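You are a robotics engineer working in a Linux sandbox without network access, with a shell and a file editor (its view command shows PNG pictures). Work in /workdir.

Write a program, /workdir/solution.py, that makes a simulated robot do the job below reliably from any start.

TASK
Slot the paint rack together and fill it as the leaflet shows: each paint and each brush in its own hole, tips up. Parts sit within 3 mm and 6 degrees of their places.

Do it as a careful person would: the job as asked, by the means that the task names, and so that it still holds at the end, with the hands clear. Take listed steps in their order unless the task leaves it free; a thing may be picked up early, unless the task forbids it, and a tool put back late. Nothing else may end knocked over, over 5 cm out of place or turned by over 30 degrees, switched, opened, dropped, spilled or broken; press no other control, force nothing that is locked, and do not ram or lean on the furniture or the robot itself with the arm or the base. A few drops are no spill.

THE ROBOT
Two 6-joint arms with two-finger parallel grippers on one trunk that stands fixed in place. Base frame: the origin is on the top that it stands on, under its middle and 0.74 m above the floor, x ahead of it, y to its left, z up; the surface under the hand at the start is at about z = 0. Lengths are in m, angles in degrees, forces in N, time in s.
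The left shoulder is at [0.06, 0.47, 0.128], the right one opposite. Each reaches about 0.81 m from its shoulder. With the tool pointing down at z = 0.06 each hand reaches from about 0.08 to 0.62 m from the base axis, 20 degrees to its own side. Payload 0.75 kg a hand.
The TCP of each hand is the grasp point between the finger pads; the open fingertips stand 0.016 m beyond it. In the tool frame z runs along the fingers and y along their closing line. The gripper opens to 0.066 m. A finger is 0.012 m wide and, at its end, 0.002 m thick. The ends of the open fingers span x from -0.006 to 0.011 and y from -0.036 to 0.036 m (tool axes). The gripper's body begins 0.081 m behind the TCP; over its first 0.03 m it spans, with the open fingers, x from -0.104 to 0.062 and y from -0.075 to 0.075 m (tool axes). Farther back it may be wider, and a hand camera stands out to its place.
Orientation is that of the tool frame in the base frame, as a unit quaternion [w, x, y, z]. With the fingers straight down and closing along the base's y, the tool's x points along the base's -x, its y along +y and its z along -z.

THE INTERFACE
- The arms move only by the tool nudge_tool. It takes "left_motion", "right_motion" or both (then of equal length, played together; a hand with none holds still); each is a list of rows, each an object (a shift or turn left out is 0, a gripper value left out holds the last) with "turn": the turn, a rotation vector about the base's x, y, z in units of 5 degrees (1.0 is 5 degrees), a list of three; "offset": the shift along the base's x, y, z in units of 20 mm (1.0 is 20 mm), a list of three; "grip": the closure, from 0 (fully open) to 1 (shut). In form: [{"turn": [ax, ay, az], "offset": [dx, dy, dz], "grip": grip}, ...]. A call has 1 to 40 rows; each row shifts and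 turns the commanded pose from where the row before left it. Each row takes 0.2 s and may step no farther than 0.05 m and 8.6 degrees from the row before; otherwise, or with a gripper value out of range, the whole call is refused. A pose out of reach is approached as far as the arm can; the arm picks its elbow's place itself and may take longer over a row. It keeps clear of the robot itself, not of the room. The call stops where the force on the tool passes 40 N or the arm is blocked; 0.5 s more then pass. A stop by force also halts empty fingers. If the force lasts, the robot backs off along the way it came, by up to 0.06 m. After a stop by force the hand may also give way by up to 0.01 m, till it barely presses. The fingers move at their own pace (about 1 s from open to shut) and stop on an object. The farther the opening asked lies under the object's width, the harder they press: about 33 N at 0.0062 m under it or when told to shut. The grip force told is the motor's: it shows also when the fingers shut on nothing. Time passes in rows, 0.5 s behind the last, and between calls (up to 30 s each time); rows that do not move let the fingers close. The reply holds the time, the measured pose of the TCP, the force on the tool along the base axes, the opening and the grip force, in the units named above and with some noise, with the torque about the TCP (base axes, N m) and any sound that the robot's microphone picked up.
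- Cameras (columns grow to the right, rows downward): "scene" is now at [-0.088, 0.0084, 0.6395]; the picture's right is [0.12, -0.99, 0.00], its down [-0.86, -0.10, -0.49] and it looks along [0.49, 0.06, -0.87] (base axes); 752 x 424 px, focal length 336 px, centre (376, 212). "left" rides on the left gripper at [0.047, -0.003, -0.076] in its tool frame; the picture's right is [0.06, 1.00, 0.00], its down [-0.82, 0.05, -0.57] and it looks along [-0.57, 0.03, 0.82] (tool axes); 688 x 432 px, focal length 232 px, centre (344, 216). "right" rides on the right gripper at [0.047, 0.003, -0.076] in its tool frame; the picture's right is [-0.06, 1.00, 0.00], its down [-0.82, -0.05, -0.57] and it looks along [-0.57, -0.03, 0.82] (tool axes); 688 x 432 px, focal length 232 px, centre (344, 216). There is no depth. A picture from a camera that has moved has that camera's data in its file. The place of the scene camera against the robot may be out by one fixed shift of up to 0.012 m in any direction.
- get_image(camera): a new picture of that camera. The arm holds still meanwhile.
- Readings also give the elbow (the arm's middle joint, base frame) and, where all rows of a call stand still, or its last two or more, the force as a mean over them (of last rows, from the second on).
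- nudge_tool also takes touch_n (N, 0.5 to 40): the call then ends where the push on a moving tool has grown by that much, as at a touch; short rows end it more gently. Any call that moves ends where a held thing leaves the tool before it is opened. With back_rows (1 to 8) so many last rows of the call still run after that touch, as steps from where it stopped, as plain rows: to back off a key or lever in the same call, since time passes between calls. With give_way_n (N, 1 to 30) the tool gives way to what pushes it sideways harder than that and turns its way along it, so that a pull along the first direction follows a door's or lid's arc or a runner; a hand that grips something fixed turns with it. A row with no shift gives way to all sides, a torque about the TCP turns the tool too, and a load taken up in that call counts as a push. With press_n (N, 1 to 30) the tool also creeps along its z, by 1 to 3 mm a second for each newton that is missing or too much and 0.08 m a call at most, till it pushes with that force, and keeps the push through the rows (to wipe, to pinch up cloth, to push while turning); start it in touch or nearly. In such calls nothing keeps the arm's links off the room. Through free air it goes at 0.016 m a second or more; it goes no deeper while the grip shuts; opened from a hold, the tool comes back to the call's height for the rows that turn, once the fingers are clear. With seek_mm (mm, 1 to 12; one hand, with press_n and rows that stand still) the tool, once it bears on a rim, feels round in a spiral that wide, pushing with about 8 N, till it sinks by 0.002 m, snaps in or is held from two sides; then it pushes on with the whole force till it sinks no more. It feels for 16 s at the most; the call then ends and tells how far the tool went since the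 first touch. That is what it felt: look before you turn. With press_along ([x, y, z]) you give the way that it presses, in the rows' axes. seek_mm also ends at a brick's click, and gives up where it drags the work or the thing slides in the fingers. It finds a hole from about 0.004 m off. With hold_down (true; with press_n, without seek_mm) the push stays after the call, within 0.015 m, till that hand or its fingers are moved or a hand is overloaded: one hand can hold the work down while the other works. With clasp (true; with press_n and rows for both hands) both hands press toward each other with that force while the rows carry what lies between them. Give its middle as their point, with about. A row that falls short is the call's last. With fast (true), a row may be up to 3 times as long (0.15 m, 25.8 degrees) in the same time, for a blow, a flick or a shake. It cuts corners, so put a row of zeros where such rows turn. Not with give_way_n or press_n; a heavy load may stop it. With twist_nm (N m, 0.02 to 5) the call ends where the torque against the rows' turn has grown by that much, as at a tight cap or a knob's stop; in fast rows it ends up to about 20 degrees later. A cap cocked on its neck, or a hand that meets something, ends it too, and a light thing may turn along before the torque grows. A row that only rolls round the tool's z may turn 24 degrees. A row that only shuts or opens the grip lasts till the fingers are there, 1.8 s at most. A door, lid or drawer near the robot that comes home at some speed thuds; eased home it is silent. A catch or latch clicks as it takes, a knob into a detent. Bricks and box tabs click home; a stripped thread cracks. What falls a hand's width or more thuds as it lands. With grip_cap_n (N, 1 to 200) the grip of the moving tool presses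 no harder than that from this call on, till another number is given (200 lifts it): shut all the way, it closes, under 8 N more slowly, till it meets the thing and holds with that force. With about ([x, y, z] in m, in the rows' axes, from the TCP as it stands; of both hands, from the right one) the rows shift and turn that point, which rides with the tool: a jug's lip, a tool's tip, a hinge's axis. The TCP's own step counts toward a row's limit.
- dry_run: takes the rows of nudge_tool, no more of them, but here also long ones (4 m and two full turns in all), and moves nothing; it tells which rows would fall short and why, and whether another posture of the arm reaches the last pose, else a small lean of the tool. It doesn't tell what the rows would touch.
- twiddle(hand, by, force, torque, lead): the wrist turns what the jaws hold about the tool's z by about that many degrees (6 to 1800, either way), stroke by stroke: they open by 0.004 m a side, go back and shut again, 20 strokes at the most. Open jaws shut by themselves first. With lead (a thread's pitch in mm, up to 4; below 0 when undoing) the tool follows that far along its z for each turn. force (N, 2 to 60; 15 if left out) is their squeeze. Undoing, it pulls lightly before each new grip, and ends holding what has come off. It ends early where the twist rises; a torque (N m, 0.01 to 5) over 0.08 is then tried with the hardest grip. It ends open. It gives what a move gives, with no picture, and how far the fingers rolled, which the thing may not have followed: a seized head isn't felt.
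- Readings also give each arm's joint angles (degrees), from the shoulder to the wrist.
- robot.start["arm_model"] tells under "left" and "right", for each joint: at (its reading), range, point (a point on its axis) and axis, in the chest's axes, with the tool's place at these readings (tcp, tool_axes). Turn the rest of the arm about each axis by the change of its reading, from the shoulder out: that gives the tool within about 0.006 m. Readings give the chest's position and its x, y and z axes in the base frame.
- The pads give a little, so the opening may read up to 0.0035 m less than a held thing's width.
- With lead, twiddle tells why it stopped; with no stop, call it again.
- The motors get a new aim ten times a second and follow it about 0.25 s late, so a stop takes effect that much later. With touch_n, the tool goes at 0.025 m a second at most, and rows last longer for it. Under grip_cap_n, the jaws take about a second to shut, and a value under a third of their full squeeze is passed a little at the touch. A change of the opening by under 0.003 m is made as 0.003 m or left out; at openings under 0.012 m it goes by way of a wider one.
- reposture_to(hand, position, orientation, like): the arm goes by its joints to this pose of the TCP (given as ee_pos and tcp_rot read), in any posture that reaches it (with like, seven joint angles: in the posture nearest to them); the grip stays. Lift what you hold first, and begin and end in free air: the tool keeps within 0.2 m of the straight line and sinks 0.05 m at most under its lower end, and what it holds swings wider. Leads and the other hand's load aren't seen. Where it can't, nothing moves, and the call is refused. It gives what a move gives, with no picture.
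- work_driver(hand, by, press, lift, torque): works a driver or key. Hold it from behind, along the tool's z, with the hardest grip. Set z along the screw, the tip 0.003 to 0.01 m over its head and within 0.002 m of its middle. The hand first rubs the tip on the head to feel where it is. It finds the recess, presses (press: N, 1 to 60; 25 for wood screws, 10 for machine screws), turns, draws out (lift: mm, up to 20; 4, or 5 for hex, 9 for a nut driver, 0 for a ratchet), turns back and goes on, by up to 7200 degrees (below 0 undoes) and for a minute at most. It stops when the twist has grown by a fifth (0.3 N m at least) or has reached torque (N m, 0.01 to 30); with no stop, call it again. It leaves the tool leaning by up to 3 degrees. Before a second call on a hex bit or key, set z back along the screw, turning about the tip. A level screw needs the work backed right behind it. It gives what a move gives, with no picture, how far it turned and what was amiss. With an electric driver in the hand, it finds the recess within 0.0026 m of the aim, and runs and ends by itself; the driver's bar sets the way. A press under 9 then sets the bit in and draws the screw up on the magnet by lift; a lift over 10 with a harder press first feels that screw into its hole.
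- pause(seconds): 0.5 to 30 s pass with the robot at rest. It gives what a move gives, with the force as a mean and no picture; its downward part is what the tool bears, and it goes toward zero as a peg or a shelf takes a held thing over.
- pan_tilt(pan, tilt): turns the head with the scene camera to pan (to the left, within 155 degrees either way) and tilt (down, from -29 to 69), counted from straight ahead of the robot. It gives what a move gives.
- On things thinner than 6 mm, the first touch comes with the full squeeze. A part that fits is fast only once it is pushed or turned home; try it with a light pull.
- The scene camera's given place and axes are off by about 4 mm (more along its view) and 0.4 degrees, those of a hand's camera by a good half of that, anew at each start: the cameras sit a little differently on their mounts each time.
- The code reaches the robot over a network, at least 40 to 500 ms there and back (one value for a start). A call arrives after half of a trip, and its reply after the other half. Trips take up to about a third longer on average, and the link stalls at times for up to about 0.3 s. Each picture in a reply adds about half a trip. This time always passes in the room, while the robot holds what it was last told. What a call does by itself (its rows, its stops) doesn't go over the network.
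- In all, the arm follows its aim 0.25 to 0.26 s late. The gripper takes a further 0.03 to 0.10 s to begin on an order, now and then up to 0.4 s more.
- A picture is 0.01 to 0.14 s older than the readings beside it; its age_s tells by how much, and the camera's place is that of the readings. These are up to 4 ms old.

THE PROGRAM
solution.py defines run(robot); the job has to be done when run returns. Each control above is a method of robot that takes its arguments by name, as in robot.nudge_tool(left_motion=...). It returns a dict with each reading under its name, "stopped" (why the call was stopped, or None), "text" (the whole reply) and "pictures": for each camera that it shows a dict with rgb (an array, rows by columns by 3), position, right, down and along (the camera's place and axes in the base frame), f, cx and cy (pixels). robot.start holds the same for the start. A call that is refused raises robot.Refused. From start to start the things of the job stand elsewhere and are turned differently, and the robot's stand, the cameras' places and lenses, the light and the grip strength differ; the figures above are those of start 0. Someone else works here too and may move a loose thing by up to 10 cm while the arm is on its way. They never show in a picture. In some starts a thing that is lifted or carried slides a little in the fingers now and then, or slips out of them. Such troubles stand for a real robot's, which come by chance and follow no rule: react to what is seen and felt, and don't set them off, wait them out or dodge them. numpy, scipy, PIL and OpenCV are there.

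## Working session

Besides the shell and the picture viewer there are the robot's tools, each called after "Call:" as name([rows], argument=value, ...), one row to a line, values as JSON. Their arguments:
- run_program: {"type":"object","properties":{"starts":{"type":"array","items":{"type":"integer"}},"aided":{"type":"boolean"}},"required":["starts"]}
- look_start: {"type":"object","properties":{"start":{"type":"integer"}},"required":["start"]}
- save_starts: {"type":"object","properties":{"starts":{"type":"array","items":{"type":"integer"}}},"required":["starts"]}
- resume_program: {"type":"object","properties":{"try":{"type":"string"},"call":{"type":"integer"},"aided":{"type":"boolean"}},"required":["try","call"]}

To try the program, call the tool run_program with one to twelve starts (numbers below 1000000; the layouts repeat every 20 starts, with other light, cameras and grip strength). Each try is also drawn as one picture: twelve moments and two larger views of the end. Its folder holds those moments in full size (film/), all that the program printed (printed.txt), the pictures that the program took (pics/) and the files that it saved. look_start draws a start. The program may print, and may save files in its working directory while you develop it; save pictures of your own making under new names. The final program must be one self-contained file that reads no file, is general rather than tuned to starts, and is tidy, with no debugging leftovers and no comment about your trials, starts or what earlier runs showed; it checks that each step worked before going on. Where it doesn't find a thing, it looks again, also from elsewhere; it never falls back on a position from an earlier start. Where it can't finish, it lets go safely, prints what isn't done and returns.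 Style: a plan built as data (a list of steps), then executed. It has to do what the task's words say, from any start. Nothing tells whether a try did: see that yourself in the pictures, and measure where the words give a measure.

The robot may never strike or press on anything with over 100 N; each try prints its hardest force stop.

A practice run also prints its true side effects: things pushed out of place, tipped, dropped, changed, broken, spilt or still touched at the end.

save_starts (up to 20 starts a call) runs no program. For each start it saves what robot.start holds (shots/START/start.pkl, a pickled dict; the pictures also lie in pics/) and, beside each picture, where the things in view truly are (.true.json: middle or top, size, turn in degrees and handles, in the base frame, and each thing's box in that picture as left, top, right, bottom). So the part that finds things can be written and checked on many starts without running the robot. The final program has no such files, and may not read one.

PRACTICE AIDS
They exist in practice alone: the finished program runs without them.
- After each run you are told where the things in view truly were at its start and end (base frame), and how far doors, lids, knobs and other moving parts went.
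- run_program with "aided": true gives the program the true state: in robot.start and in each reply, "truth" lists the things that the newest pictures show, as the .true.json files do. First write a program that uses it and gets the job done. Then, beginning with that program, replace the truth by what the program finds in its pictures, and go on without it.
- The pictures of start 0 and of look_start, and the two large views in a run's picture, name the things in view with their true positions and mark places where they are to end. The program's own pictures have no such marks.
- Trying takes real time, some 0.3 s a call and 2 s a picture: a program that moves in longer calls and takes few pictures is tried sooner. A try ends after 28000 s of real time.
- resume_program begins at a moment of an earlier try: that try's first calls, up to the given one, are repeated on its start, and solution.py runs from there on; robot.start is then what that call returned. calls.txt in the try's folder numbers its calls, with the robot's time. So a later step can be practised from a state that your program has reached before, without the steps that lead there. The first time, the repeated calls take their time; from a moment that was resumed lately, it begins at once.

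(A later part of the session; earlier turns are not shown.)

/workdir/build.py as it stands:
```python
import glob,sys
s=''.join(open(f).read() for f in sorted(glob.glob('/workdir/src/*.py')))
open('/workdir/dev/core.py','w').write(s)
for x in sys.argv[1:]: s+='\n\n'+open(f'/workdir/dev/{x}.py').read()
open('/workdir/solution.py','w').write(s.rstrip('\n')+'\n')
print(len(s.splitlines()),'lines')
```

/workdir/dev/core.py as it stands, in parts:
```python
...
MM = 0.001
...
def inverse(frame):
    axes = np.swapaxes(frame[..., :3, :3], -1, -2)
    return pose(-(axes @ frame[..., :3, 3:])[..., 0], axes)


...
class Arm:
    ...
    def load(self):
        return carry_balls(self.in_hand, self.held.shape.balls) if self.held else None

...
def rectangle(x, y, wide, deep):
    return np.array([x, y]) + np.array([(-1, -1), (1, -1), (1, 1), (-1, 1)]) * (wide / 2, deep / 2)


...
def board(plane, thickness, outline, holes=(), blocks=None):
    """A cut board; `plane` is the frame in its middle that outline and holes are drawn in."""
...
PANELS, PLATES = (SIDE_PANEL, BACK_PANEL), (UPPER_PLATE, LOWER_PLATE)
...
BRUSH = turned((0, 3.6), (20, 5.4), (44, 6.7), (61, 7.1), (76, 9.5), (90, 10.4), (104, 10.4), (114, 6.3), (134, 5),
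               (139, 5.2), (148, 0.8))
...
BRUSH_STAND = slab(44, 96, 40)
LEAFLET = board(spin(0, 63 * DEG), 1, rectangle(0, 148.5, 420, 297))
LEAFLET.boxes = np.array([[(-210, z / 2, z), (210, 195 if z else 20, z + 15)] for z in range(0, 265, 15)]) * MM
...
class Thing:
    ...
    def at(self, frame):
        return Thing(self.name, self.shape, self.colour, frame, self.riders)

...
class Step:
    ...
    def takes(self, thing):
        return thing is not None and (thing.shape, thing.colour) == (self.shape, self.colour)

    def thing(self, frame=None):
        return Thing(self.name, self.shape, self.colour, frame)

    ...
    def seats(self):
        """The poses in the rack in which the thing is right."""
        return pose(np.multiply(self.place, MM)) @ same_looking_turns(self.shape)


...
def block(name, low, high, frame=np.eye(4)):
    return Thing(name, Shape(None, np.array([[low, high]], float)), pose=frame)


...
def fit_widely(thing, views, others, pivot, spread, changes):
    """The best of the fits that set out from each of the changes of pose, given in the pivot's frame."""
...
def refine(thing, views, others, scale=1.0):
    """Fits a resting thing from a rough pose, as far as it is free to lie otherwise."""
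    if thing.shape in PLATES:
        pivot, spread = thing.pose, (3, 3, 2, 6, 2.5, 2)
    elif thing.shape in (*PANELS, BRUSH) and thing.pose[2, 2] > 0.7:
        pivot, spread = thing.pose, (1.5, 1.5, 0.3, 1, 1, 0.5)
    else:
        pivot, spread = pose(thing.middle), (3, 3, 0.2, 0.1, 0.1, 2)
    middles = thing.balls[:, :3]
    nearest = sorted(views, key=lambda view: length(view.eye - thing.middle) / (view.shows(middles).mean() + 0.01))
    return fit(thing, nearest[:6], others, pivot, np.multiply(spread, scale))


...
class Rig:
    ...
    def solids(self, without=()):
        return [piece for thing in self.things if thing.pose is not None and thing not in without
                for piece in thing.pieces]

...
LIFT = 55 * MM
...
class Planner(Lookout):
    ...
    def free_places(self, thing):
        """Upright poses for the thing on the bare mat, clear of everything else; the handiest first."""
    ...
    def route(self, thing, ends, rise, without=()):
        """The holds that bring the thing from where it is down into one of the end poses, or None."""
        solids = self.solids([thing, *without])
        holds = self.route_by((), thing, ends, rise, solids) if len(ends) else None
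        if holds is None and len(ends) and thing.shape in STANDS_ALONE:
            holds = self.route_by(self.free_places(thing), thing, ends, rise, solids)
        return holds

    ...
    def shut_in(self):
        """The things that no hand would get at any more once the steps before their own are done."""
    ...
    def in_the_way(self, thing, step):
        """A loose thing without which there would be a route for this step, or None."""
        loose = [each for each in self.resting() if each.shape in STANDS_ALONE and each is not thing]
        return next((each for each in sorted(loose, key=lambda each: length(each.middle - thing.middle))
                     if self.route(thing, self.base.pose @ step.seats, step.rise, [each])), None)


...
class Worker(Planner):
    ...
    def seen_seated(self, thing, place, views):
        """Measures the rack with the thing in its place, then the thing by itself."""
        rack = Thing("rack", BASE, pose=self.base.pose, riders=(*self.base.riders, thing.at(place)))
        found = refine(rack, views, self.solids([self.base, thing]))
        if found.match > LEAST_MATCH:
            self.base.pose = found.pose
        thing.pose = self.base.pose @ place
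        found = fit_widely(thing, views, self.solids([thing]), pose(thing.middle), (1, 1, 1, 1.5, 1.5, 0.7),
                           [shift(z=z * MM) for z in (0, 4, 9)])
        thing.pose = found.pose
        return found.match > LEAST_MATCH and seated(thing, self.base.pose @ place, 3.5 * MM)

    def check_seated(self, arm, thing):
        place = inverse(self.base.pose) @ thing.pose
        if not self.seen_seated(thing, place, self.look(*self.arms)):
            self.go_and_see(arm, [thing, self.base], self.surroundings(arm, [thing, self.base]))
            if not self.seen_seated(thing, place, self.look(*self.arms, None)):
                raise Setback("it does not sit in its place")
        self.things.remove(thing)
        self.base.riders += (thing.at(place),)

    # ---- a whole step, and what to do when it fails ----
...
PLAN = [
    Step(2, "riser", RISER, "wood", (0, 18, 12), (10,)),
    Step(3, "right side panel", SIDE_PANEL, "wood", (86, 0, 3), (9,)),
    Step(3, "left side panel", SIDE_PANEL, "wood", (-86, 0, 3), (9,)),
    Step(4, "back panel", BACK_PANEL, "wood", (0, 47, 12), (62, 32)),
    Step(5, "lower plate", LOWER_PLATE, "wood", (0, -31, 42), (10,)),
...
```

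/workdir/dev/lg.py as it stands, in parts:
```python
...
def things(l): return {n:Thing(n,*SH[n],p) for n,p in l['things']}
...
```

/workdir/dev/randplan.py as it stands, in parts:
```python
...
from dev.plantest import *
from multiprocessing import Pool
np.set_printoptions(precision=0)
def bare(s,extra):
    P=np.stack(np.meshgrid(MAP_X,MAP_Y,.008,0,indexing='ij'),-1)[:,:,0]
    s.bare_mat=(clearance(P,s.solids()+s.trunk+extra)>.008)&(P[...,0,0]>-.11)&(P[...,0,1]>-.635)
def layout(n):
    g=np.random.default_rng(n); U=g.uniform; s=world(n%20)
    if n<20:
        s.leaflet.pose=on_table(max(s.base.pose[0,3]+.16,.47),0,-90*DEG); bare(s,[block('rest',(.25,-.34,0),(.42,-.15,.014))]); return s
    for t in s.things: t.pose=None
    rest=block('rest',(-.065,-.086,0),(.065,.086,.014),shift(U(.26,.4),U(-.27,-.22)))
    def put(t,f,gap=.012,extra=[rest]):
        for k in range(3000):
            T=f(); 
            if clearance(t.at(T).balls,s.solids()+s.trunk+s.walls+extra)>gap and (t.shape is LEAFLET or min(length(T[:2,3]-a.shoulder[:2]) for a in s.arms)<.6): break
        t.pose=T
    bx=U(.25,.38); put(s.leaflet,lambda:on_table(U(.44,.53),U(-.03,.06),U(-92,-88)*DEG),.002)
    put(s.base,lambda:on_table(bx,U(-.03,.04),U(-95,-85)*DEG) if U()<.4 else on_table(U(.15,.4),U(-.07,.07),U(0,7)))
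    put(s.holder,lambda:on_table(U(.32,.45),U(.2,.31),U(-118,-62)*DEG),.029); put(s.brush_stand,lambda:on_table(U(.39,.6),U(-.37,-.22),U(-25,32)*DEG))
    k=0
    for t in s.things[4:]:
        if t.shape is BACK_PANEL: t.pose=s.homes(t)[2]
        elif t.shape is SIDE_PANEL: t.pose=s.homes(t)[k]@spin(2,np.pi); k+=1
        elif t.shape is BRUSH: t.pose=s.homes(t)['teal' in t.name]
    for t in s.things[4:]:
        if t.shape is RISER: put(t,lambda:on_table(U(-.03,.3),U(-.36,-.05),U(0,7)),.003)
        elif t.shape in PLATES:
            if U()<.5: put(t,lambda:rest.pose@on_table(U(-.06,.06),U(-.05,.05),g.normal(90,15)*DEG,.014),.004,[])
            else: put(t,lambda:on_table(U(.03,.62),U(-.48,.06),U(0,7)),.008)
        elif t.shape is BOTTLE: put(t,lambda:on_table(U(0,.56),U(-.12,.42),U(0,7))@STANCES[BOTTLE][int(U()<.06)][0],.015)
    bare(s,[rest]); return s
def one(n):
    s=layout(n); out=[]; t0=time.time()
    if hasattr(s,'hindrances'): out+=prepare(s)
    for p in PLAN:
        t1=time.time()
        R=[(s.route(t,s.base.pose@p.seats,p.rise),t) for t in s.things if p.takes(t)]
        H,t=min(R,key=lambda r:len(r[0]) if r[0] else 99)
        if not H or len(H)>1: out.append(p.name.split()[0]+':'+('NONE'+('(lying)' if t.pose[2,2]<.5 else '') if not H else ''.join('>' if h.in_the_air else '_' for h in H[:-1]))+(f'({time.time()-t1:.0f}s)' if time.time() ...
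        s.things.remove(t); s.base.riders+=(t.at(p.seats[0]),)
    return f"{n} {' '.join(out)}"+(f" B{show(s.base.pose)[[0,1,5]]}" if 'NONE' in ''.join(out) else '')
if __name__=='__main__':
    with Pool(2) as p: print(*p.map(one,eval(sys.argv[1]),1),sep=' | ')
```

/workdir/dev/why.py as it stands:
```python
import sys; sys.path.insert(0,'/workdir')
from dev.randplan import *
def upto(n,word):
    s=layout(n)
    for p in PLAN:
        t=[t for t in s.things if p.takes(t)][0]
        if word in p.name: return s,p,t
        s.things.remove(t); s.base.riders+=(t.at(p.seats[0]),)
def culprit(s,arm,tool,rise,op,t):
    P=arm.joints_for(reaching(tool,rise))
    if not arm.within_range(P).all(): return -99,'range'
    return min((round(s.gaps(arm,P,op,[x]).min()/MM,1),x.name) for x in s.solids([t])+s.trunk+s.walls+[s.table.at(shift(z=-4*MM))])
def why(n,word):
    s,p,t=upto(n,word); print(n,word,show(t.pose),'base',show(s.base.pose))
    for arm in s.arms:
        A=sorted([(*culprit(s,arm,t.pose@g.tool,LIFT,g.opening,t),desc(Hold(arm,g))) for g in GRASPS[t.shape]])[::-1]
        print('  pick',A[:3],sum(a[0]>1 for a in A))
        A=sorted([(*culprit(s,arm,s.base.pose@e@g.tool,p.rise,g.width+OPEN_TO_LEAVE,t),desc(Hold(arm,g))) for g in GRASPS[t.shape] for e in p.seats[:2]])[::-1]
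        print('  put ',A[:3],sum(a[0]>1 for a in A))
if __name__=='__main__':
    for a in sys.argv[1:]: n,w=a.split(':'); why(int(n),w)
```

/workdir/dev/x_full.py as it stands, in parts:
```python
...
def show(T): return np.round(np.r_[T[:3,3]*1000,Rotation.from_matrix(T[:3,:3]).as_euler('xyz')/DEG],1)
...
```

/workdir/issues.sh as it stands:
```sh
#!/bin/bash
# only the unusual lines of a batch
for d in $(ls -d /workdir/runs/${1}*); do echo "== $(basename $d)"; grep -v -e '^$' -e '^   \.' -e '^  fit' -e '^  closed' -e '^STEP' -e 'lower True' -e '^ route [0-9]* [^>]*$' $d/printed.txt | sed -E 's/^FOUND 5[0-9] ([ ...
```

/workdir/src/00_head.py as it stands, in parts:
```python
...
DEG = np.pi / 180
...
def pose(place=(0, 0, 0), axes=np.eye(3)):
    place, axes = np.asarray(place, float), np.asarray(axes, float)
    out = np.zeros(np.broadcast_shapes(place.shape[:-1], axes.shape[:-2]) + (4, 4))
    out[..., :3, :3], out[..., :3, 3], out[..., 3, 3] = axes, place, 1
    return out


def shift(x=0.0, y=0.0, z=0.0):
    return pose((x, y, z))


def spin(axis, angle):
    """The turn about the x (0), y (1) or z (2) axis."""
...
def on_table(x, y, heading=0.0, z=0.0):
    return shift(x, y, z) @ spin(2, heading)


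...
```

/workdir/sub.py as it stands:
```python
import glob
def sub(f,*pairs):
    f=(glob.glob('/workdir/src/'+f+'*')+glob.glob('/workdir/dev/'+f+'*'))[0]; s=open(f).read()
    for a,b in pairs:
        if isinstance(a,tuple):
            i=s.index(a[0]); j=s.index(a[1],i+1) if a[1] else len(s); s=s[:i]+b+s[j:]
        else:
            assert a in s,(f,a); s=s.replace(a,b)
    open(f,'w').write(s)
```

```bash
cd /workdir && export OMP_NUM_THREADS=1 && python3 - <<'E'
from sub import sub
sub('30',("LEAFLET = board(spin(0, 63 * DEG), 1, rectangle(0, 148.5, 420, 297))","LEAFLET = board(shift(z=1) @ spin(0, 62 * DEG), 1, rectangle(0, 150, 420, 300))"))
sub('60',("""    elif thing.shape in (*PANELS, BRUSH) and""","""    elif thing.shape is LEAFLET:
        pivot, spread = thing.pose, (3, 3, 0.7, 1, 0.1, 2)
    elif thing.shape in (*PANELS, BRUSH) and"""))
sub('randplan',
(("    if n<20:","    for t in s.things: t.pose=None"),'''    if n<20:
        if os.path.exists(f'/workdir/v/world{n}.pkl'):
            P,s.bare_mat,W=pickle.load(open(f'/workdir/v/world{n}.pkl','rb')); s.walls=[block('wall',*w) for w in W]
            for t,p in zip(s.things,P): t.pose=p
            return s
        s.leaflet.pose=on_table(max(s.base.pose[0,3]+.16,.5),0.03,-90*DEG); bare(s,[block('rest',(.25,-.34,0),(.42,-.15,.014))]); return s
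'''),("from multiprocessing","import os\nfrom multiprocessing"),
(("def one(n):","if __name__"),'''def one(n):
    s=layout(n); out=[]; t0=time.time()
    def aside(t,why):
        H=s.route(t,s.free_places(t),LIFT); out.append(f"[{why} {t.name.split()[0]} {show(H[-1].end)[[0,1,5]] if H else 'NONE'}]")
        if H: t.pose=H[-1].end
    for p in PLAN:
        t1=time.time()
        for t in s.shut_in(): aside(t,'early')
        for k in range(3):
            R=[(s.route(t,s.base.pose@p.seats,p.rise),t) for t in s.things if p.takes(t)]
            H,t=min(R,key=lambda r:len(r[0]) if r[0] else 99)
            h=None if H else s.in_the_way(t,p)
            if not h: break
            aside(h,'way')
        if not H or len(H)>1: out.append(p.name.split()[0]+':'+('NONE'+('(lying)' if t.pose[2,2]<.5 else '') if not H else ''.join('>' if h.in_the_air else '_' for h in H[:-1]))+(f'({time.time()-t1:.0f}s)' if time.time()-t1>5 else ''))
        s.things.remove(t); s.base.riders+=(t.at(p.seats[0]),); s.steps_left.remove(p)
    return f"{n} {' '.join(out)}"+(f" B{show(s.base.pose)[[0,1,5]]}" if 'NONE' in ''.join(out) else '')
'''))
E
python3 build.py x_full && timeout 560 python3 dev/randplan.py 'range(0,70)'
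```

```text
2058 lines
0  | 1  | 2  | 3  | 4  | 5 upper:_ | 6  | 7 right:> | 8  | 9 left:> | 10 right:> | 11  | 12  | 13  | 14  | 15  | 16  | 17 upper:_ | 18  | 19 right:> | 20  | 21  | 22 upper:_ | 23  | 24 [way upper [   0. -180.   45.]] yellow:> | 25 left:> | 26  | 27  | 28  | 29  | 30  | 31 [early upper [ 135. -180.  180.]] right:> | 32  | 33  | 34 upper:_ | 35  | 36  | 37  | 38  | 39  | 40  | 41  | 42 back:> | 43  | 44  | 45  | 46 right:> | 47  | 48 grey:> | 49 right:> | 50  | 51 upper:_ | 52  | 53  | 54 grey:> | 55 black:> | 56 left:> | 57 left:> | 58 [early upper NONE] [early upper NONE] [early upper NONE] [early upper NONE] upper:NONE B[282. -20. -90.] | 59  | 60 left:> | 61  | 62 upper:_ | 63 [early lower NONE] [early lower NONE] [early lower NONE] [early lower NONE] lower:NONE B[276. -10. -91.] | 64 green:> | 65  | 66  | 67  | 68  | 69 
```

```bash
cd /workdir && export OMP_NUM_THREADS=1 && python3 - <<'E'
from sub import sub
sub('90',
("""        found = fit_widely(thing, views, self.solids([thing]), pose(thing.middle), (1, 1, 1, 1.5, 1.5, 0.7),
                           [shift(z=z * MM) for z in (0, 4, 9)])
""","""        leans = np.array((-3, 0, 3) if thing.shape is BRUSH else (0,)) * DEG
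        pivot = thing.pose @ shift(z=40 * MM) if thing.shape is BRUSH else pose(thing.middle)
        found = fit_widely(thing, views, self.solids([thing]), pivot, (1, 1, 1, 1.5, 1.5, 0.7),
                           [shift(z=z * MM) @ spin(0, a) @ spin(1, b) for z in (0, 4, 9) for a in leans for b in leans])
"""),
("""        self.base.riders += (thing.at(place),)
""","""        self.base.riders += (thing.at(inverse(self.base.pose) @ thing.pose if thing.shape is BRUSH else place),)
"""))
E
python3 build.py x_full && python3 -m pyflakes dev/core.py
```

```text
2060 lines
python3.13: No module named pyflakes
```

Call:
run_program(starts=[21,22,25,27,28,30,35,36,37,38,39], aided=true)

```text
start 21: the program ran to its end; ended at 1449 s after 914 calls; force stops 0; side effects: none; picture: runs/023_start21/film.png
truly, at the start (base frame, m): slotted rack base middle [0.166, 0.026, 0.011], turned -73.0 degrees; riser block middle [0.207, -0.278, 0.015], turned 174.0 degrees; stepped side panel middle [0.421, 0.308, 0.046], turned 155.0 degrees; stepped side panel middle [0.383, 0.326, 0.046], turned 155.0 degrees; notched back panel middle [0.459, 0.29, 0.055], turned -115.0 degrees; upper hole plate middle [0.367, -0.255, 0.015], turned 80.0 degrees; lower hole plate middle [0.62, -0.361, 0.003], turned -108.0 degrees; black paint dropper middle [0.328, 0.029, 0.04], turned -25.0 degrees; grey paint dropper middle [0.293, 0.409, 0.04], turned 88.0 degrees; white paint dropper middle [0.301, 0.242, 0.04], turned 58.0 degrees; yellow paint dropper middle [0.274, 0.189, 0.04], turned 177.0 degrees; brown paint dropper middle [0.384, 0.04, 0.04], turned -136.0 degrees; green paint dropper middle [0.439, 0.092, 0.04], turned -130.0 degrees; short orange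 brush middle [0.498, -0.306, 0.074], turned -103.0 degrees; short teal brush middle [0.51, -0.255, 0.074], turned -103.0 degrees; ribbed parts rest middle [0.386, -0.217, 0.007], turned -93.0 degrees
truly, at the end (base frame, m): slotted rack base middle [0.166, 0.028, 0.011], turned -74.0 degrees; riser block middle [0.183, 0.033, 0.027], turned -74.0 degrees; stepped side panel middle [0.191, -0.055, 0.043], turned -74.0 degrees; stepped side panel middle [0.143, 0.11, 0.043], turned -74.0 degrees; notched back panel middle [0.212, 0.041, 0.062], turned -74.0 degrees; upper hole plate middle [0.184, 0.033, 0.077], turned 106.0 degrees; lower hole plate middle [0.137, 0.019, 0.045], turned 106.0 degrees; black paint dropper middle [0.168, 0.09, 0.082], turned -23.0 degrees; grey paint dropper middle [0.179, 0.052, 0.082], turned -47.0 degrees; white paint dropper middle [0.19, 0.013, 0.082], turned 14.0 degrees; yellow paint dropper middle [0.202, -0.025, 0.082], turned -17.0 degrees; brown paint dropper middle [0.131, 0.037, 0.052], turned -103.0 degrees; green paint dropper middle [0.144, -0.001, 0.052], turned -50.0 degrees; short orange brush middle [0.121, 0.077, 0.078], turned -78.0 degrees; short teal brush middle [0.153, -0.038, 0.078], turned -44.0 degrees; slotted parts holder middle [0.419, 0.309, 0.013], turned -116.0 degrees

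start 22: the program ran to its end; ended at 1031 s after 631 calls; force stops 0; side effects: none; picture: runs/023_start22/film.png
truly, at the start (base frame, m): slotted rack base middle [0.207, 0.018, 0.011], turned -64.0 degrees; riser block middle [0.041, -0.182, 0.015], turned 19.0 degrees; stepped side panel middle [0.34, 0.275, 0.046], turned -178.0 degrees; stepped side panel middle [0.298, 0.274, 0.046], turned -178.0 degrees; notched back panel middle [0.382, 0.277, 0.055], turned -88.0 degrees; upper hole plate middle [0.368, -0.227, 0.01], turned 89.0 degrees; lower hole plate middle [0.21, -0.286, 0.012], turned -69.0 degrees; black paint dropper middle [0.339, 0.136, 0.04], turned -90.0 degrees; grey paint dropper middle [-0.001, 0.185, 0.04], turned 9.0 degrees; white paint dropper middle [0.349, 0.031, 0.04], turned 167.0 degrees; yellow paint dropper middle [0.226, 0.411, 0.04], turned -41.0 degrees; brown paint dropper middle [0.174, 0.27, 0.04], turned 11.0 degrees; green paint dropper middle [0.382, -0.04, 0.04], turned 29.0 degrees; short orange brush middle [0.437, -0.296, 0.074], turned -109.0 degrees; short teal brush middle [0.454, -0.247, 0.074], turned -109.0 degrees; slotted parts holder middle [0.34, 0.275, 0.013], turned -88.0 degrees
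truly, at the end (base frame, m): slotted rack base middle [0.208, 0.018, 0.011], turned -64.0 degrees; riser block middle [0.224, 0.027, 0.027], turned -64.0 degrees; stepped side panel middle [0.246, -0.059, 0.043], turned -64.0 degrees; stepped side panel middle [0.17, 0.096, 0.043], turned -64.0 degrees; notched back panel middle [0.25, 0.04, 0.062], turned -64.0 degrees; upper hole plate middle [0.225, 0.027, 0.077], turned 116.0 degrees; lower hole plate middle [0.185, -0.003, 0.054], turned 116.0 degrees; black paint dropper middle [0.339, 0.136, 0.04], turned -90.0 degrees; grey paint dropper middle [-0.001, 0.185, 0.04], turned 9.0 degrees; white paint dropper middle [0.349, 0.031, 0.04], turned 167.0 degrees; yellow paint dropper middle [0.226, 0.411, 0.04], turned -41.0 degrees; brown paint dropper middle [0.174, 0.27, 0.04], turned 11.0 degrees; green paint dropper middle [0.382, -0.04, 0.04], turned 29.0 degrees; short orange brush middle [0.437, -0.296, 0.074], turned -109.0 degrees; short teal brush middle [0.454, -0.247, 0.074], turned -109.0 degrees; brush stand block middle [0.445, -0.272, 0.02], turned -19.0 degrees

start 25: the program ran to its end; ended at 1640 s after 1013 calls; force stops 0; side effects: none; picture: runs/023_start25/film.png
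truly, at the start (base frame, m): slotted rack base middle [0.379, 0.049, 0.011], turned 87.0 degrees; riser block middle [0.23, -0.311, 0.015], turned 107.0 degrees; stepped side panel middle [0.448, 0.269, 0.046], turned -179.0 degrees; stepped side panel middle [0.406, 0.268, 0.046], turned -179.0 degrees; notched back panel middle [0.49, 0.27, 0.055], turned -89.0 degrees; upper hole plate middle [0.388, -0.274, 0.015], turned 93.0 degrees; lower hole plate middle [0.311, -0.269, 0.014], turned -91.0 degrees; black paint dropper middle [0.217, 0.401, 0.04], turned 16.0 degrees; grey paint dropper middle [0.25, -0.112, 0.04], turned 167.0 degrees; white paint dropper middle [0.185, 0.248, 0.04], turned 64.0 degrees; yellow paint dropper middle [0.323, 0.332, 0.04], turned 85.0 degrees; brown paint dropper middle [0.399, 0.374, 0.04], turned -143.0 degrees; green paint dropper middle [0.294, 0.199, 0.04], turned 36.0 degrees; short orange brush middle [0.514, -0.276, 0.074], turned -83.0 degrees; short teal brush middle [0.509, -0.225, 0.074], turned -83.0 degrees; slotted parts holder middle [0.448, 0.269, 0.013], turned -89.0 degrees
truly, at the end (base frame, m): slotted rack base middle [0.379, 0.05, 0.011], turned 87.0 degrees; stepped side panel middle [0.375, -0.036, 0.043], turned 87.0 degrees; stepped side panel middle [0.384, 0.136, 0.043], turned 87.0 degrees; notched back panel middle [0.332, 0.053, 0.062], turned 87.0 degrees; upper hole plate middle [0.362, 0.051, 0.077], turned 87.0 degrees; lower hole plate middle [0.411, 0.048, 0.045], turned -93.0 degrees; black paint dropper middle [0.358, -0.009, 0.082], turned 177.0 degrees; grey paint dropper middle [0.361, 0.03, 0.082], turned 134.0 degrees; white paint dropper middle [0.364, 0.07, 0.082],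 turned 30.0 degrees; yellow paint dropper middle [0.366, 0.111, 0.082], turned 22.0 degrees; brown paint dropper middle [0.411, 0.027, 0.052], turned 19.0 degrees; green paint dropper middle [0.413, 0.067, 0.052], turned 4.0 degrees; short orange brush middle [0.408, -0.012, 0.078], turned -48.0 degrees; short teal brush middle [0.413, 0.108, 0.078], turned -63.0 degrees; slotted parts holder middle [0.448, 0.269, 0.013], turned -89.0 degrees; ribbed parts rest middle [0.381, -0.22, 0.007], turned -90.0 degrees

start 27: the program ran to its end; ended at 1652 s after 961 calls; force stops 0; side effects: none; picture: runs/023_start27/film.png
truly, at the start (base frame, m): slotted rack base middle [0.354, -0.009, 0.011], turned -86.0 degrees; riser block middle [0.209, -0.264, 0.015], turned -94.0 degrees; stepped side panel middle [0.35, 0.212, 0.046], turned -180.0 degrees; stepped side panel middle [0.308, 0.212, 0.046], turned -180.0 degrees; notched back panel middle [0.392, 0.212, 0.055], turned -90.0 degrees; upper hole plate middle [0.385, -0.259, 0.017], turned -94.0 degrees; lower hole plate middle [0.058, -0.208, 0.003], turned 76.0 degrees; black paint dropper middle [0.238, 0.122, 0.04], turned 150.0 degrees; grey paint dropper middle [0.289, 0.319, 0.04], turned 62.0 degrees; white paint dropper middle [0.223, -0.052, 0.04], turned -33.0 degrees; yellow paint dropper middle [0.236, 0.354, 0.04], turned -8.0 degrees; brown paint dropper middle [0.225, -0.124, 0.04], turned 128.0 degrees; green paint dropper middle [0.23, 0.183, 0.04], turned -15.0 degrees; short orange brush middle [0.515, -0.355, 0.074], turned -99.0 degrees; short teal brush middle [0.524, -0.303, 0.074], turned -99.0 degrees; slotted parts holder middle [0.35, 0.212, 0.013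], turned -90.0 degrees
truly, at the end (base frame, m): slotted rack base middle [0.354, -0.009, 0.011], turned -86.0 degrees; riser block middle [0.373, -0.007, 0.027], turned 94.0 degrees; stepped side panel middle [0.348, 0.077, 0.043], turned -86.0 degrees; stepped side panel middle [0.361, -0.095, 0.043], turned -86.0 degrees; notched back panel middle [0.402, -0.005, 0.062], turned 94.0 degrees; upper hole plate middle [0.373, -0.008, 0.077], turned 94.0 degrees; lower hole plate middle [0.324, -0.011, 0.045], turned 94.0 degrees; black paint dropper middle [0.368, 0.052, 0.082], turned 109.0 degrees; grey paint dropper middle [0.371, 0.012, 0.082], turned -99.0 degrees; white paint dropper middle [0.375, -0.028, 0.082], turned 121.0 degrees; yellow paint dropper middle [0.378, -0.067, 0.082], turned 163.0 degrees; brown paint dropper middle [0.323, 0.009, 0.052], turned 164.0 degrees; green paint dropper middle [0.326, -0.032, 0.052], turned 4.0 degrees; short orange brush middle [0.32, 0.048, 0.078], turned -71.0 degrees; short teal brush middle [0.329, -0.07, 0.078], turned -55.0 degrees; ribbed parts rest middle [0.346, -0.256, 0.007], turned -94.0 degrees

start 28: the program ran to its end; ended at 1368 s after 926 calls; force stops 0; side effects: none; picture: runs/023_start28/film.png
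truly, at the start (base frame, m): slotted rack base middle [0.276, -0.022, 0.011], turned -11.0 degrees; riser block middle [0.073, -0.304, 0.015], turned 40.0 degrees; stepped side panel middle [0.321, 0.27, 0.046], turned -180.0 degrees; stepped side panel middle [0.279, 0.27, 0.046], turned -180.0 degrees; notched back panel middle [0.363, 0.27, 0.055], turned -90.0 degrees; upper hole plate middle [0.303, -0.249, 0.017], turned -101.0 degrees; lower hole plate middle [0.207, -0.226, 0.017], turned 81.0 degrees; black paint dropper middle [0.084, 0.218, 0.04], turned -110.0 degrees; grey paint dropper middle [0.101, 0.141, 0.04], turned 10.0 degrees; white paint dropper middle [0.452, 0.275, 0.04], turned -96.0 degrees; yellow paint dropper middle [0.155, 0.303, 0.04], turned 120.0 degrees; brown paint dropper middle [0.19, 0.379, 0.012], turned -117.0 degrees; green paint dropper middle [0.156, 0.23, 0.04], turned -175.0 degrees; short orange brush middle [0.424, -0.287, 0.074], turned -72.0 degrees; short teal brush middle [0.408, -0.238, 0.074], turned -72.0 degrees; slotted parts holder middle [0.321, 0.27, 0.013], turned -90.0 degrees
truly, at the end (base frame, m): slotted rack base middle [0.276, -0.023, 0.011], turned -11.0 degrees; riser block middle [0.28, -0.005, 0.027], turned -11.0 degrees; stepped side panel middle [0.361, -0.039, 0.043], turned -11.0 degrees; stepped side panel middle [0.192, -0.006, 0.043], turned -11.0 degrees; notched back panel middle [0.286, 0.023, 0.062], turned -11.0 degrees; upper hole plate middle [0.281, -0.005, 0.077], turned -11.0 degrees; lower hole plate middle [0.271, -0.053, 0.045], turned -11.0 degrees; black paint dropper middle [0.222, 0.006, 0.082], turned -61.0 degrees; grey paint dropper middle [0.261, -0.002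, 0.082], turned 120.0 degrees; white paint dropper middle [0.3, -0.009, 0.082], turned -137.0 degrees; yellow paint dropper middle [0.34, -0.018, 0.082], turned -131.0 degrees; brown paint dropper middle [0.251, -0.05, 0.052], turned -130.0 degrees; green paint dropper middle [0.291, -0.057, 0.052], turned 9.0 degrees; short orange brush middle [0.212, -0.041, 0.078], turned 124.0 degrees; short teal brush middle [0.331, -0.064, 0.078], turned 18.0 degrees; brush stand block middle [0.415, -0.263, 0.02], turned 19.0 degrees

start 30: the program ran to its end; ended at 1527 s after 943 calls; force stops 0; side effects: none; picture: runs/023_start30/film.png
truly, at the start (base frame, m): slotted rack base middle [0.295, -0.023, 0.011], turned -86.0 degrees; riser block middle [0.036, -0.196, 0.015], turned 54.0 degrees; stepped side panel middle [0.385, 0.229, 0.046], turned 173.0 degrees; stepped side panel middle [0.343, 0.234, 0.046], turned 173.0 degrees; notched back panel middle [0.426, 0.225, 0.055], turned -97.0 degrees; upper hole plate middle [0.433, -0.127, 0.003], turned -74.0 degrees; lower hole plate middle [0.272, -0.28, 0.017], turned -116.0 degrees; black paint dropper middle [0.119, 0.102, 0.04], turned 75.0 degrees; grey paint dropper middle [0.161, -0.155, 0.04], turned -28.0 degrees; white paint dropper middle [0.355, 0.135, 0.04], turned -109.0 degrees; yellow paint dropper middle [0.24, 0.19, 0.04], turned 69.0 degrees; brown paint dropper middle [0.056, 0.324, 0.04], turned -72.0 degrees; green paint dropper middle [0.093, 0.153, 0.04], turned -178.0 degrees; short orange brush middle [0.448, -0.387, 0.074], turned -100.0 degrees; short teal brush middle [0.457, -0.336, 0.074], turned -100.0 degrees; slotted parts holder middle [0.385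, 0.229, 0.013], turned -97.0 degrees
truly, at the end (base frame, m): slotted rack base middle [0.294, -0.024, 0.011], turned -86.0 degrees; riser block middle [0.312, -0.023, 0.027], turned -86.0 degrees; stepped side panel middle [0.29, 0.061, 0.043], turned -86.0 degrees; stepped side panel middle [0.3, -0.11, 0.043], turned -86.0 degrees; notched back panel middle [0.342, -0.022, 0.062], turned -86.0 degrees; upper hole plate middle [0.313, -0.023, 0.077], turned 94.0 degrees; lower hole plate middle [0.264, -0.027, 0.045], turned -86.0 degrees; black paint dropper middle [0.31, 0.036, 0.082], turned 64.0 degrees; grey paint dropper middle [0.312, -0.004, 0.082], turned 140.0 degrees; white paint dropper middle [0.314, -0.044, 0.082], turned -87.0 degrees; yellow paint dropper middle [0.316, -0.083, 0.082], turned -152.0 degrees; brown paint dropper middle [0.263, -0.007, 0.052], turned 132.0 degrees; green paint dropper middle [0.266, -0.047, 0.052], turned 49.0 degrees; short orange brush middle [0.262, 0.035, 0.078], turned -41.0 degrees; short teal brush middle [0.27, -0.089, 0.078], turned 139.0 degrees; brush stand block middle [0.451, -0.362, 0.02], turned -10.0 degrees

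start 35: the program ran to its end; ended at 1496 s after 980 calls; force stops 0; side effects: none; picture: runs/023_start35/film.png
truly, at the start (base frame, m): slotted rack base middle [0.227, -0.01, 0.011], turned 136.0 degrees; riser block middle [0.211, -0.342, 0.015], turned 85.0 degrees; stepped side panel middle [0.397, 0.221, 0.046], turned -166.0 degrees; stepped side panel middle [0.356, 0.211, 0.046], turned -166.0 degrees; notched back panel middle [0.438, 0.231, 0.055], turned -76.0 degrees; upper hole plate middle [0.356, -0.471, 0.003], turned -11.0 degrees; lower hole plate middle [0.309, -0.242, 0.017], turned -97.0 degrees; black paint dropper middle [0.079, 0.207, 0.04], turned 127.0 degrees; grey paint dropper middle [0.454, -0.008, 0.04], turned -120.0 degrees; white paint dropper middle [0.385, 0.018, 0.04], turned -150.0 degrees; yellow paint dropper middle [0.225, 0.162, 0.04], turned 44.0 degrees; brown paint dropper middle [0.33, 0.328, 0.04], turned -21.0 degrees; green paint dropper middle [0.196, 0.275, 0.04], turned -77.0 degrees; short orange brush middle [0.472, -0.341, 0.074], turned -87.0 degrees; short teal brush middle [0.469, -0.29, 0.074], turned -87.0 degrees; slotted parts holder middle [0.397, 0.221, 0.013], turned -76.0 degrees
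truly, at the end (base frame, m): slotted rack base middle [0.228, -0.01, 0.011], turned 136.0 degrees; stepped side panel middle [0.291, -0.069, 0.043], turned 136.0 degrees; stepped side panel middle [0.166, 0.049, 0.043], turned 136.0 degrees; notched back panel middle [0.196, -0.045, 0.062], turned -44.0 degrees; upper hole plate middle [0.216, -0.024, 0.077], turned 137.0 degrees; lower hole plate middle [0.25, 0.012, 0.045], turned -44.0 degrees; black paint dropper middle [0.26, -0.065, 0.082], turned -66.0 degrees; grey paint dropper middle [0.232, -0.037, 0.082], turned 31.0 degrees; white paint dropper middle [0.201, -0.01, 0.082], turned -163.0 degrees; yellow paint dropper middle [0.173, 0.017, 0.082], turned -180.0 degrees; brown paint dropper middle [0.265, -0.002, 0.052], turned -20.0 degrees; green paint dropper middle [0.235, 0.025, 0.052], turned 74.0 degrees; short orange brush middle [0.294, -0.029, 0.078], turned -58.0 degrees; short teal brush middle [0.206, 0.051, 0.078], turned -27.0 degrees; brush stand block middle [0.47, -0.316, 0.02], turned 3.0 degrees; ribbed parts rest middle [0.348, -0.247, 0.007], turned -97.0 degrees

start 36: the program ran to its end; ended at 2880 s after 1694 calls; force stops 0; side effects: none; picture: runs/023_start36/film.png
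truly, at the start (base frame, m): slotted rack base middle [0.347, -0.039, 0.011], turned 31.0 degrees; riser block middle [0.215, -0.273, 0.015], turned -82.0 degrees; stepped side panel middle [0.395, 0.199, 0.046], turned -174.0 degrees; stepped side panel middle [0.354, 0.195, 0.046], turned -174.0 degrees; notched back panel middle [0.437, 0.203, 0.055], turned -84.0 degrees; upper hole plate middle [0.359, -0.332, 0.013], turned 82.0 degrees; lower hole plate middle [0.065, -0.179, 0.003], turned -91.0 degrees; black paint dropper middle [0.067, 0.137, 0.04], turned -117.0 degrees; grey paint dropper middle [0.163, 0.05, 0.04], turned 34.0 degrees; white paint dropper middle [0.252, 0.339, 0.04], turned 105.0 degrees; yellow paint dropper middle [0.212, 0.187, 0.04], turned 10.0 degrees; brown paint dropper middle [0.092, 0.04, 0.04], turned -76.0 degrees; green paint dropper middle [0.131, 0.267, 0.04], turned -92.0 degrees; short orange brush middle [0.447, -0.395, 0.074], turned -86.0 degrees; short teal brush middle [0.443, -0.343, 0.074], turned -86.0 degrees; leaflet middle [0.587, -0.013, 0.133], turned -91.0 degrees
truly, at the end (base frame, m): slotted rack base middle [0.347, -0.038, 0.011], turned 31.0 degrees; riser block middle [0.338, -0.023, 0.027], turned -149.0 degrees; stepped side panel middle [0.274, -0.083, 0.043], turned 31.0 degrees; stepped side panel middle [0.421, 0.007, 0.043], turned 31.0 degrees; notched back panel middle [0.324, 0.002, 0.062], turned -149.0 degrees; upper hole plate middle [0.339, -0.023, 0.077], turned -149.0 degrees; lower hole plate middle [0.364, -0.064, 0.045], turned -149.0 degrees; black paint dropper middle [0.288, -0.054, 0.082], turned 64.0 degrees; grey paint dropper middle [0.323, -0.033, 0.082], turned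 127.0 degrees; white paint dropper middle [0.357, -0.012, 0.082], turned -134.0 degrees; yellow paint dropper middle [0.39, 0.008, 0.082], turned 161.0 degrees; brown paint dropper middle [0.348, -0.074, 0.052], turned -14.0 degrees; green paint dropper middle [0.383, -0.054, 0.052], turned 75.0 degrees; short orange brush middle [0.315, -0.097, 0.078], turned -88.0 degrees; short teal brush middle [0.416, -0.033, 0.078], turned 92.0 degrees; brush stand block middle [0.444, -0.369, 0.02], turned 3.0 degrees

start 37: the program ran to its end; ended at 1642 s after 1030 calls; force stops 0; side effects: none; picture: runs/023_start37/film.png
truly, at the start (base frame, m): slotted rack base middle [0.346, 0.025, 0.011], turned -90.0 degrees; riser block middle [0.169, -0.24, 0.015], turned -125.0 degrees; stepped side panel middle [0.361, 0.263, 0.046], turned -179.0 degrees; stepped side panel middle [0.319, 0.262, 0.046], turned -179.0 degrees; notched back panel middle [0.403, 0.264, 0.055], turned -89.0 degrees; upper hole plate middle [0.487, -0.032, 0.003], turned -92.0 degrees; lower hole plate middle [0.361, -0.262, 0.017], turned -87.0 degrees; black paint dropper middle [0.175, 0.222, 0.04], turned 174.0 degrees; grey paint dropper middle [0.073, 0.247, 0.04], turned -78.0 degrees; white paint dropper middle [0.184, 0.069, 0.04], turned 62.0 degrees; yellow paint dropper middle [0.264, 0.4, 0.04], turned 152.0 degrees; brown paint dropper middle [0.232, 0.073, 0.04], turned 56.0 degrees; green paint dropper middle [0.486, 0.357, 0.04], turned 62.0 degrees; short orange brush middle [0.573, -0.301, 0.074], turned -59.0 degrees; short teal brush middle [0.546, -0.255, 0.074], turned -59.0 degrees; slotted parts holder middle [0.361, 0.263, 0.013], turned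 -89.0 degrees
truly, at the end (base frame, m): slotted rack base middle [0.346, 0.026, 0.011], turned -90.0 degrees; riser block middle [0.364, 0.026, 0.027], turned 90.0 degrees; stepped side panel middle [0.347, -0.06, 0.043], turned -89.0 degrees; stepped side panel middle [0.346, 0.112, 0.043], turned -89.0 degrees; notched back panel middle [0.393, 0.026, 0.062], turned 90.0 degrees; upper hole plate middle [0.365, 0.026, 0.077], turned 90.0 degrees; lower hole plate middle [0.316, 0.025, 0.045], turned 90.0 degrees; black paint dropper middle [0.364, 0.085, 0.082], turned -36.0 degrees; grey paint dropper middle [0.365, 0.045, 0.082], turned -167.0 degrees; white paint dropper middle [0.365, 0.005, 0.082], turned 2.0 degrees; yellow paint dropper middle [0.365, -0.035, 0.082], turned -12.0 degrees; brown paint dropper middle [0.316, 0.044, 0.052], turned 146.0 degrees; green paint dropper middle [0.316, 0.004, 0.052], turned -178.0 degrees; short orange brush middle [0.315, 0.085, 0.078], turned -15.0 degrees; short teal brush middle [0.315, -0.035, 0.078], turned -29.0 degrees; slotted parts holder middle [0.361, 0.263, 0.013], turned -89.0 degrees

start 38: the program ran to its end; ended at 1707 s after 924 calls; force stops 0; side effects: none; picture: runs/023_start38/film.png
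truly, at the start (base frame, m): slotted rack base middle [0.363, -0.004, 0.011], turned -94.0 degrees; riser block middle [0.053, -0.209, 0.015], turned 69.0 degrees; stepped side panel middle [0.389, 0.256, 0.046], turned -155.0 degrees; stepped side panel middle [0.351, 0.239, 0.046], turned -155.0 degrees; notched back panel middle [0.427, 0.274, 0.055], turned -65.0 degrees; upper hole plate middle [0.265, -0.342, 0.017], turned -108.0 degrees; lower hole plate middle [0.232, -0.243, 0.017], turned -113.0 degrees; black paint dropper middle [0.266, 0.209, 0.04], turned 5.0 degrees; grey paint dropper middle [0.2, 0.242, 0.04], turned -49.0 degrees; white paint dropper middle [0.19, -0.002, 0.04], turned 146.0 degrees; yellow paint dropper middle [0.045, 0.134, 0.04], turned 159.0 degrees; brown paint dropper middle [0.237, 0.032, 0.04], turned -93.0 degrees; green paint dropper middle [0.163, 0.336, 0.04], turned 48.0 degrees; short orange brush middle [0.442, -0.369, 0.074], turned -90.0 degrees; short teal brush middle [0.442, -0.317, 0.074], turned -90.0 degrees; leaflet middle [0.589, -0.023, 0.133], turned -89.0 degrees
truly, at the end (base frame, m): slotted rack base middle [0.363, -0.002, 0.011], turned -95.0 degrees; riser block middle [0.381, -0.004, 0.027], turned -94.0 degrees; stepped side panel middle [0.371, 0.084, 0.043], turned -95.0 degrees; stepped side panel middle [0.357, -0.088, 0.043], turned -95.0 degrees; notched back panel middle [0.411, -0.006, 0.062], turned 85.0 degrees; upper hole plate middle [0.382, -0.004, 0.077], turned 85.0 degrees; lower hole plate middle [0.333, 0.001, 0.045], turned 85.0 degrees; black paint dropper middle [0.387, 0.057, 0.082], turned -74.0 degrees; grey paint dropper middle [0.384, 0.017, 0.082], turned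 170.0 degrees; white paint dropper middle [0.381, -0.023, 0.082], turned 111.0 degrees; yellow paint dropper middle [0.378, -0.063, 0.082], turned 65.0 degrees; brown paint dropper middle [0.335, 0.021, 0.052], turned -142.0 degrees; green paint dropper middle [0.331, -0.019, 0.052], turned -76.0 degrees; short orange brush middle [0.34, 0.064, 0.078], turned 159.0 degrees; short teal brush middle [0.331, -0.059, 0.078], turned 130.0 degrees; brush stand block middle [0.441, -0.344, 0.02], turned 1.0 degrees

start 39: the program ran to its end; ended at 1356 s after 941 calls; force stops 0; side effects: none; picture: runs/023_start39/film.png
truly, at the start (base frame, m): slotted rack base middle [0.327, -0.025, 0.011], turned -67.0 degrees; riser block middle [0.055, -0.183, 0.015], turned -34.0 degrees; stepped side panel middle [0.371, 0.22, 0.046], turned -180.0 degrees; stepped side panel middle [0.329, 0.22, 0.046], turned -180.0 degrees; notched back panel middle [0.413, 0.22, 0.055], turned -90.0 degrees; upper hole plate middle [0.309, -0.287, 0.017], turned -75.0 degrees; lower hole plate middle [0.233, -0.307, 0.017], turned -75.0 degrees; black paint dropper middle [0.16, 0.34, 0.04], turned -30.0 degrees; grey paint dropper middle [0.182, 0.064, 0.04], turned -12.0 degrees; white paint dropper middle [0.341, 0.322, 0.04], turned -132.0 degrees; yellow paint dropper middle [0.213, 0.146, 0.04], turned -160.0 degrees; brown paint dropper middle [0.143, 0.267, 0.04], turned 39.0 degrees; green paint dropper middle [0.36, 0.377, 0.04], turned -121.0 degrees; short orange brush middle [0.521, -0.35, 0.074], turned -84.0 degrees; short teal brush middle [0.515, -0.298, 0.074], turned -84.0 degrees; slotted parts holder middle [0.371, 0.22, 0.013], turned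 -90.0 degrees
truly, at the end (base frame, m): slotted rack base middle [0.328, -0.024, 0.011], turned -67.0 degrees; riser block middle [0.344, -0.016, 0.027], turned 113.0 degrees; stepped side panel middle [0.294, 0.055, 0.043], turned -67.0 degrees; stepped side panel middle [0.361, -0.103, 0.043], turned -68.0 degrees; notched back panel middle [0.371, -0.006, 0.062], turned 113.0 degrees; upper hole plate middle [0.345, -0.017, 0.077], turned -67.0 degrees; lower hole plate middle [0.299, -0.036, 0.045], turned -67.0 degrees; black paint dropper middle [0.322, 0.039, 0.082], turned -172.0 degrees; grey paint dropper middle [0.337, 0.002, 0.082], turned -33.0 degrees; white paint dropper middle [0.353, -0.036, 0.082], turned 41.0 degrees; yellow paint dropper middle [0.369, -0.072, 0.082], turned -167.0 degrees; brown paint dropper middle [0.292, -0.017, 0.052], turned -88.0 degrees; green paint dropper middle [0.306, -0.055, 0.052], turned 7.0 degrees; short orange brush middle [0.276, 0.023, 0.078], turned 83.0 degrees; short teal brush middle [0.322, -0.091, 0.078], turned 143.0 degrees; ribbed parts rest middle [0.271, -0.297, 0.007], turned -75.0 degrees
```

```bash
cd /workdir; ./issues.sh 023 140
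```

```text
== 023_start21
END 914 2182 77
== 023_start22
 lower False 82 15 [-0.8  0.5  7.6 -0.3  0.5  0.1] tips [ 0.7  0.3 16.3] 0.0396
      5 lower plate: the fingers did not close on it
 lower False 551 17 [-1.7  0.   8.4 -0.1  0.3  0.2] tips [2.7 2.6 6.2] 0.0122
  !! 570 ['stopped in row 8 (right hand): the held thing left the tool; the commanded pose is now the measured one'] 0.066 0.0
lower plate: the lower plate slipped out of the fingers
FOUND 628 3 lower plate [457.4 -54.7   8.  -23.2   0.1  87.7]0.93
lower plate: no arm can bring it to its place
Not done: lower plate, black paint, grey paint, white paint, yellow paint, brown paint, green paint, orange brush, teal brush
END 631 1364 62
== 023_start25
 route 353 _r[0,0,3]w14l0>l[0,0,3]w14l0
 lower False 475 21 [-0.4  0.6 38.1  0.  -0.5 -0.7] tips [ 0.6 -0.  60.1] 0.0162
 route 919 r[0,0,56]w7l60>l[0,0,92]w10l15
END 1013 2456 85
== 023_start27
 route 111 l[0,30,52]w6l45>r[0,6,50]w6l30
END 961 2329 74
== 023_start28
brown paint: the fingers did not close on it
END 926 2023 73
== 023_start30
 route 118 l[0,6,50]w6l40>r[0,30,52]w6l30
 lower False 759 14 [ 0.5  1.  34.3  1.  -0.1 -0.1] tips [ 0.8 -1.2 60.2] 0.0162
END 943 2220 77
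== 023_start35
upper plate: the upper plate is not where it was
GONE ['upper plate'] 97 99
GONE ['upper plate'] 97 112
FOUND 418 3 upper plate [ 425.5 -526.8    0.1    0.5   -0.   167.7]0.95
 lower False 917 17 [-0.9  0.4 41.8 -0.4  0.6  1.6] tips [ 1.3  0.3 93.9] 0.0095
END 980 2226 76
== 023_start36
GONE ['leaflet'] 18 20
GONE ['leaflet'] 18 33
FOUND 103 0 leaflet [495.  -16.2   4.   -1.6   0.  -91.1]0.61
GONE ['leaflet'] 46 48
GONE ['leaflet'] 46 61
FOUND 206 0 leaflet [494.3 -15.9   4.9  -1.9   0.  -91.1]0.59
GONE ['leaflet'] 74 76
GONE ['leaflet'] 74 88
FOUND 299 5 leaflet NONE
left side panel: the leaflet is nowhere to be seen
FOUND 349 3 leaflet [495.  -15.8   3.6  -1.5  -0.1 -91.2]0.62
GONE ['leaflet'] 117 119
GONE ['leaflet'] 117 131
FOUND 442 0 leaflet [494.6 -15.3   4.1  -1.9  -0.1 -91.1]0.62
 lower False 465 33 [-11.9   0.2  13.5  -0.9   0.7  -0.8] tips [ 0.1 -0.  70.6] 0.0056
GONE ['leaflet'] 146 148
GONE ['leaflet'] 146 161
FOUND 588 0 leaflet [494.5 -15.5   4.4  -1.8  -0.  -91.1]0.99
GONE ['leaflet'] 174 176
GONE ['leaflet'] 174 189
FOUND 690 0 leaflet [495.2 -16.2   3.4  -1.4   0.3 -90.9]0.96
GONE ['leaflet'] 202 204
GONE ['leaflet'] 202 216
FOUND 787 0 leaflet [494.6 -15.9   3.8  -1.6   0.  -91. ]0.65
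GONE ['leaflet'] 229 231
GONE ['leaflet'] 229 244
FOUND 881 0 leaflet [494.5 -15.5   4.4  -1.8  -0.1 -91.1]0.99
GONE ['leaflet'] 257 259
GONE ['leaflet'] 257 271
FOUND 981 6 leaflet NONE
white paint: the leaflet is nowhere to be seen
FOUND 1028 2 leaflet [495.1 -15.5   3.9  -1.6  -0.  -91.2]0.68
GONE ['leaflet'] 299 301
GONE ['leaflet'] 299 313
FOUND 1122 0 leaflet [494.9 -16.    3.4  -1.6   0.1 -90.9]0.98
GONE ['leaflet'] 326 328
GONE ['leaflet'] 326 340
FOUND 1222 6 leaflet NONE
brown paint: the leaflet is nowhere to be seen
FOUND 1273 2 leaflet [494.8 -15.8   4.2  -1.7   0.  -91. ]0.65
GONE ['leaflet'] 369 371
GONE ['leaflet'] 369 381
FOUND 1364 7 leaflet NONE
brown paint: the leaflet is nowhere to be seen
FOUND 1411 1 leaflet [494.3 -15.7   4.7  -1.9   0.  -91.1]0.92
GONE ['leaflet'] 409 411
GONE ['leaflet'] 409 423
FOUND 1509 0 leaflet [494.2 -15.5   4.5  -1.9   0.1 -91. ]0.67
GONE ['leaflet'] 436 438
GONE ['leaflet'] 436 451
FOUND 1624 0 leaflet [494.7 -16.5   3.7  -1.6   0.  -91.1]0.60
END 1694 3172 140
== 023_start37
 route 363 _r[0,0,3]w44l20>l[0,0,3]w14l0
upper plate: the upper plate slipped out of the fingers
  !! 382 ['stopped in row 1 (right hand): the held thing left the tool; the commanded pose is now the measured one'] 0.0661 0.0
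FOUND 438 3 upper plate [484.8 -27.9   0.   -0.9  -0.1  83.4]0.96
 route 438 _r[0,0,3]w44l20>l[0,0,3]w14l0
 lower False 784 15 [-1.3  0.4 34.9 -0.3  0.4 -0.7] tips [ 0.  -1.9 59.5] 0.0159
END 1030 2416 84
== 023_start38
 lower False 149 19 [ 0.1  1.   8.4  0.7 -0.8 -0.4] tips [-0.   7.1 49.6] 0.005
END 924 2415 72
== 023_start39
 route 113 l[0,30,52]w6l45>r[0,6,50]w6l30
END 941 2018 74
```

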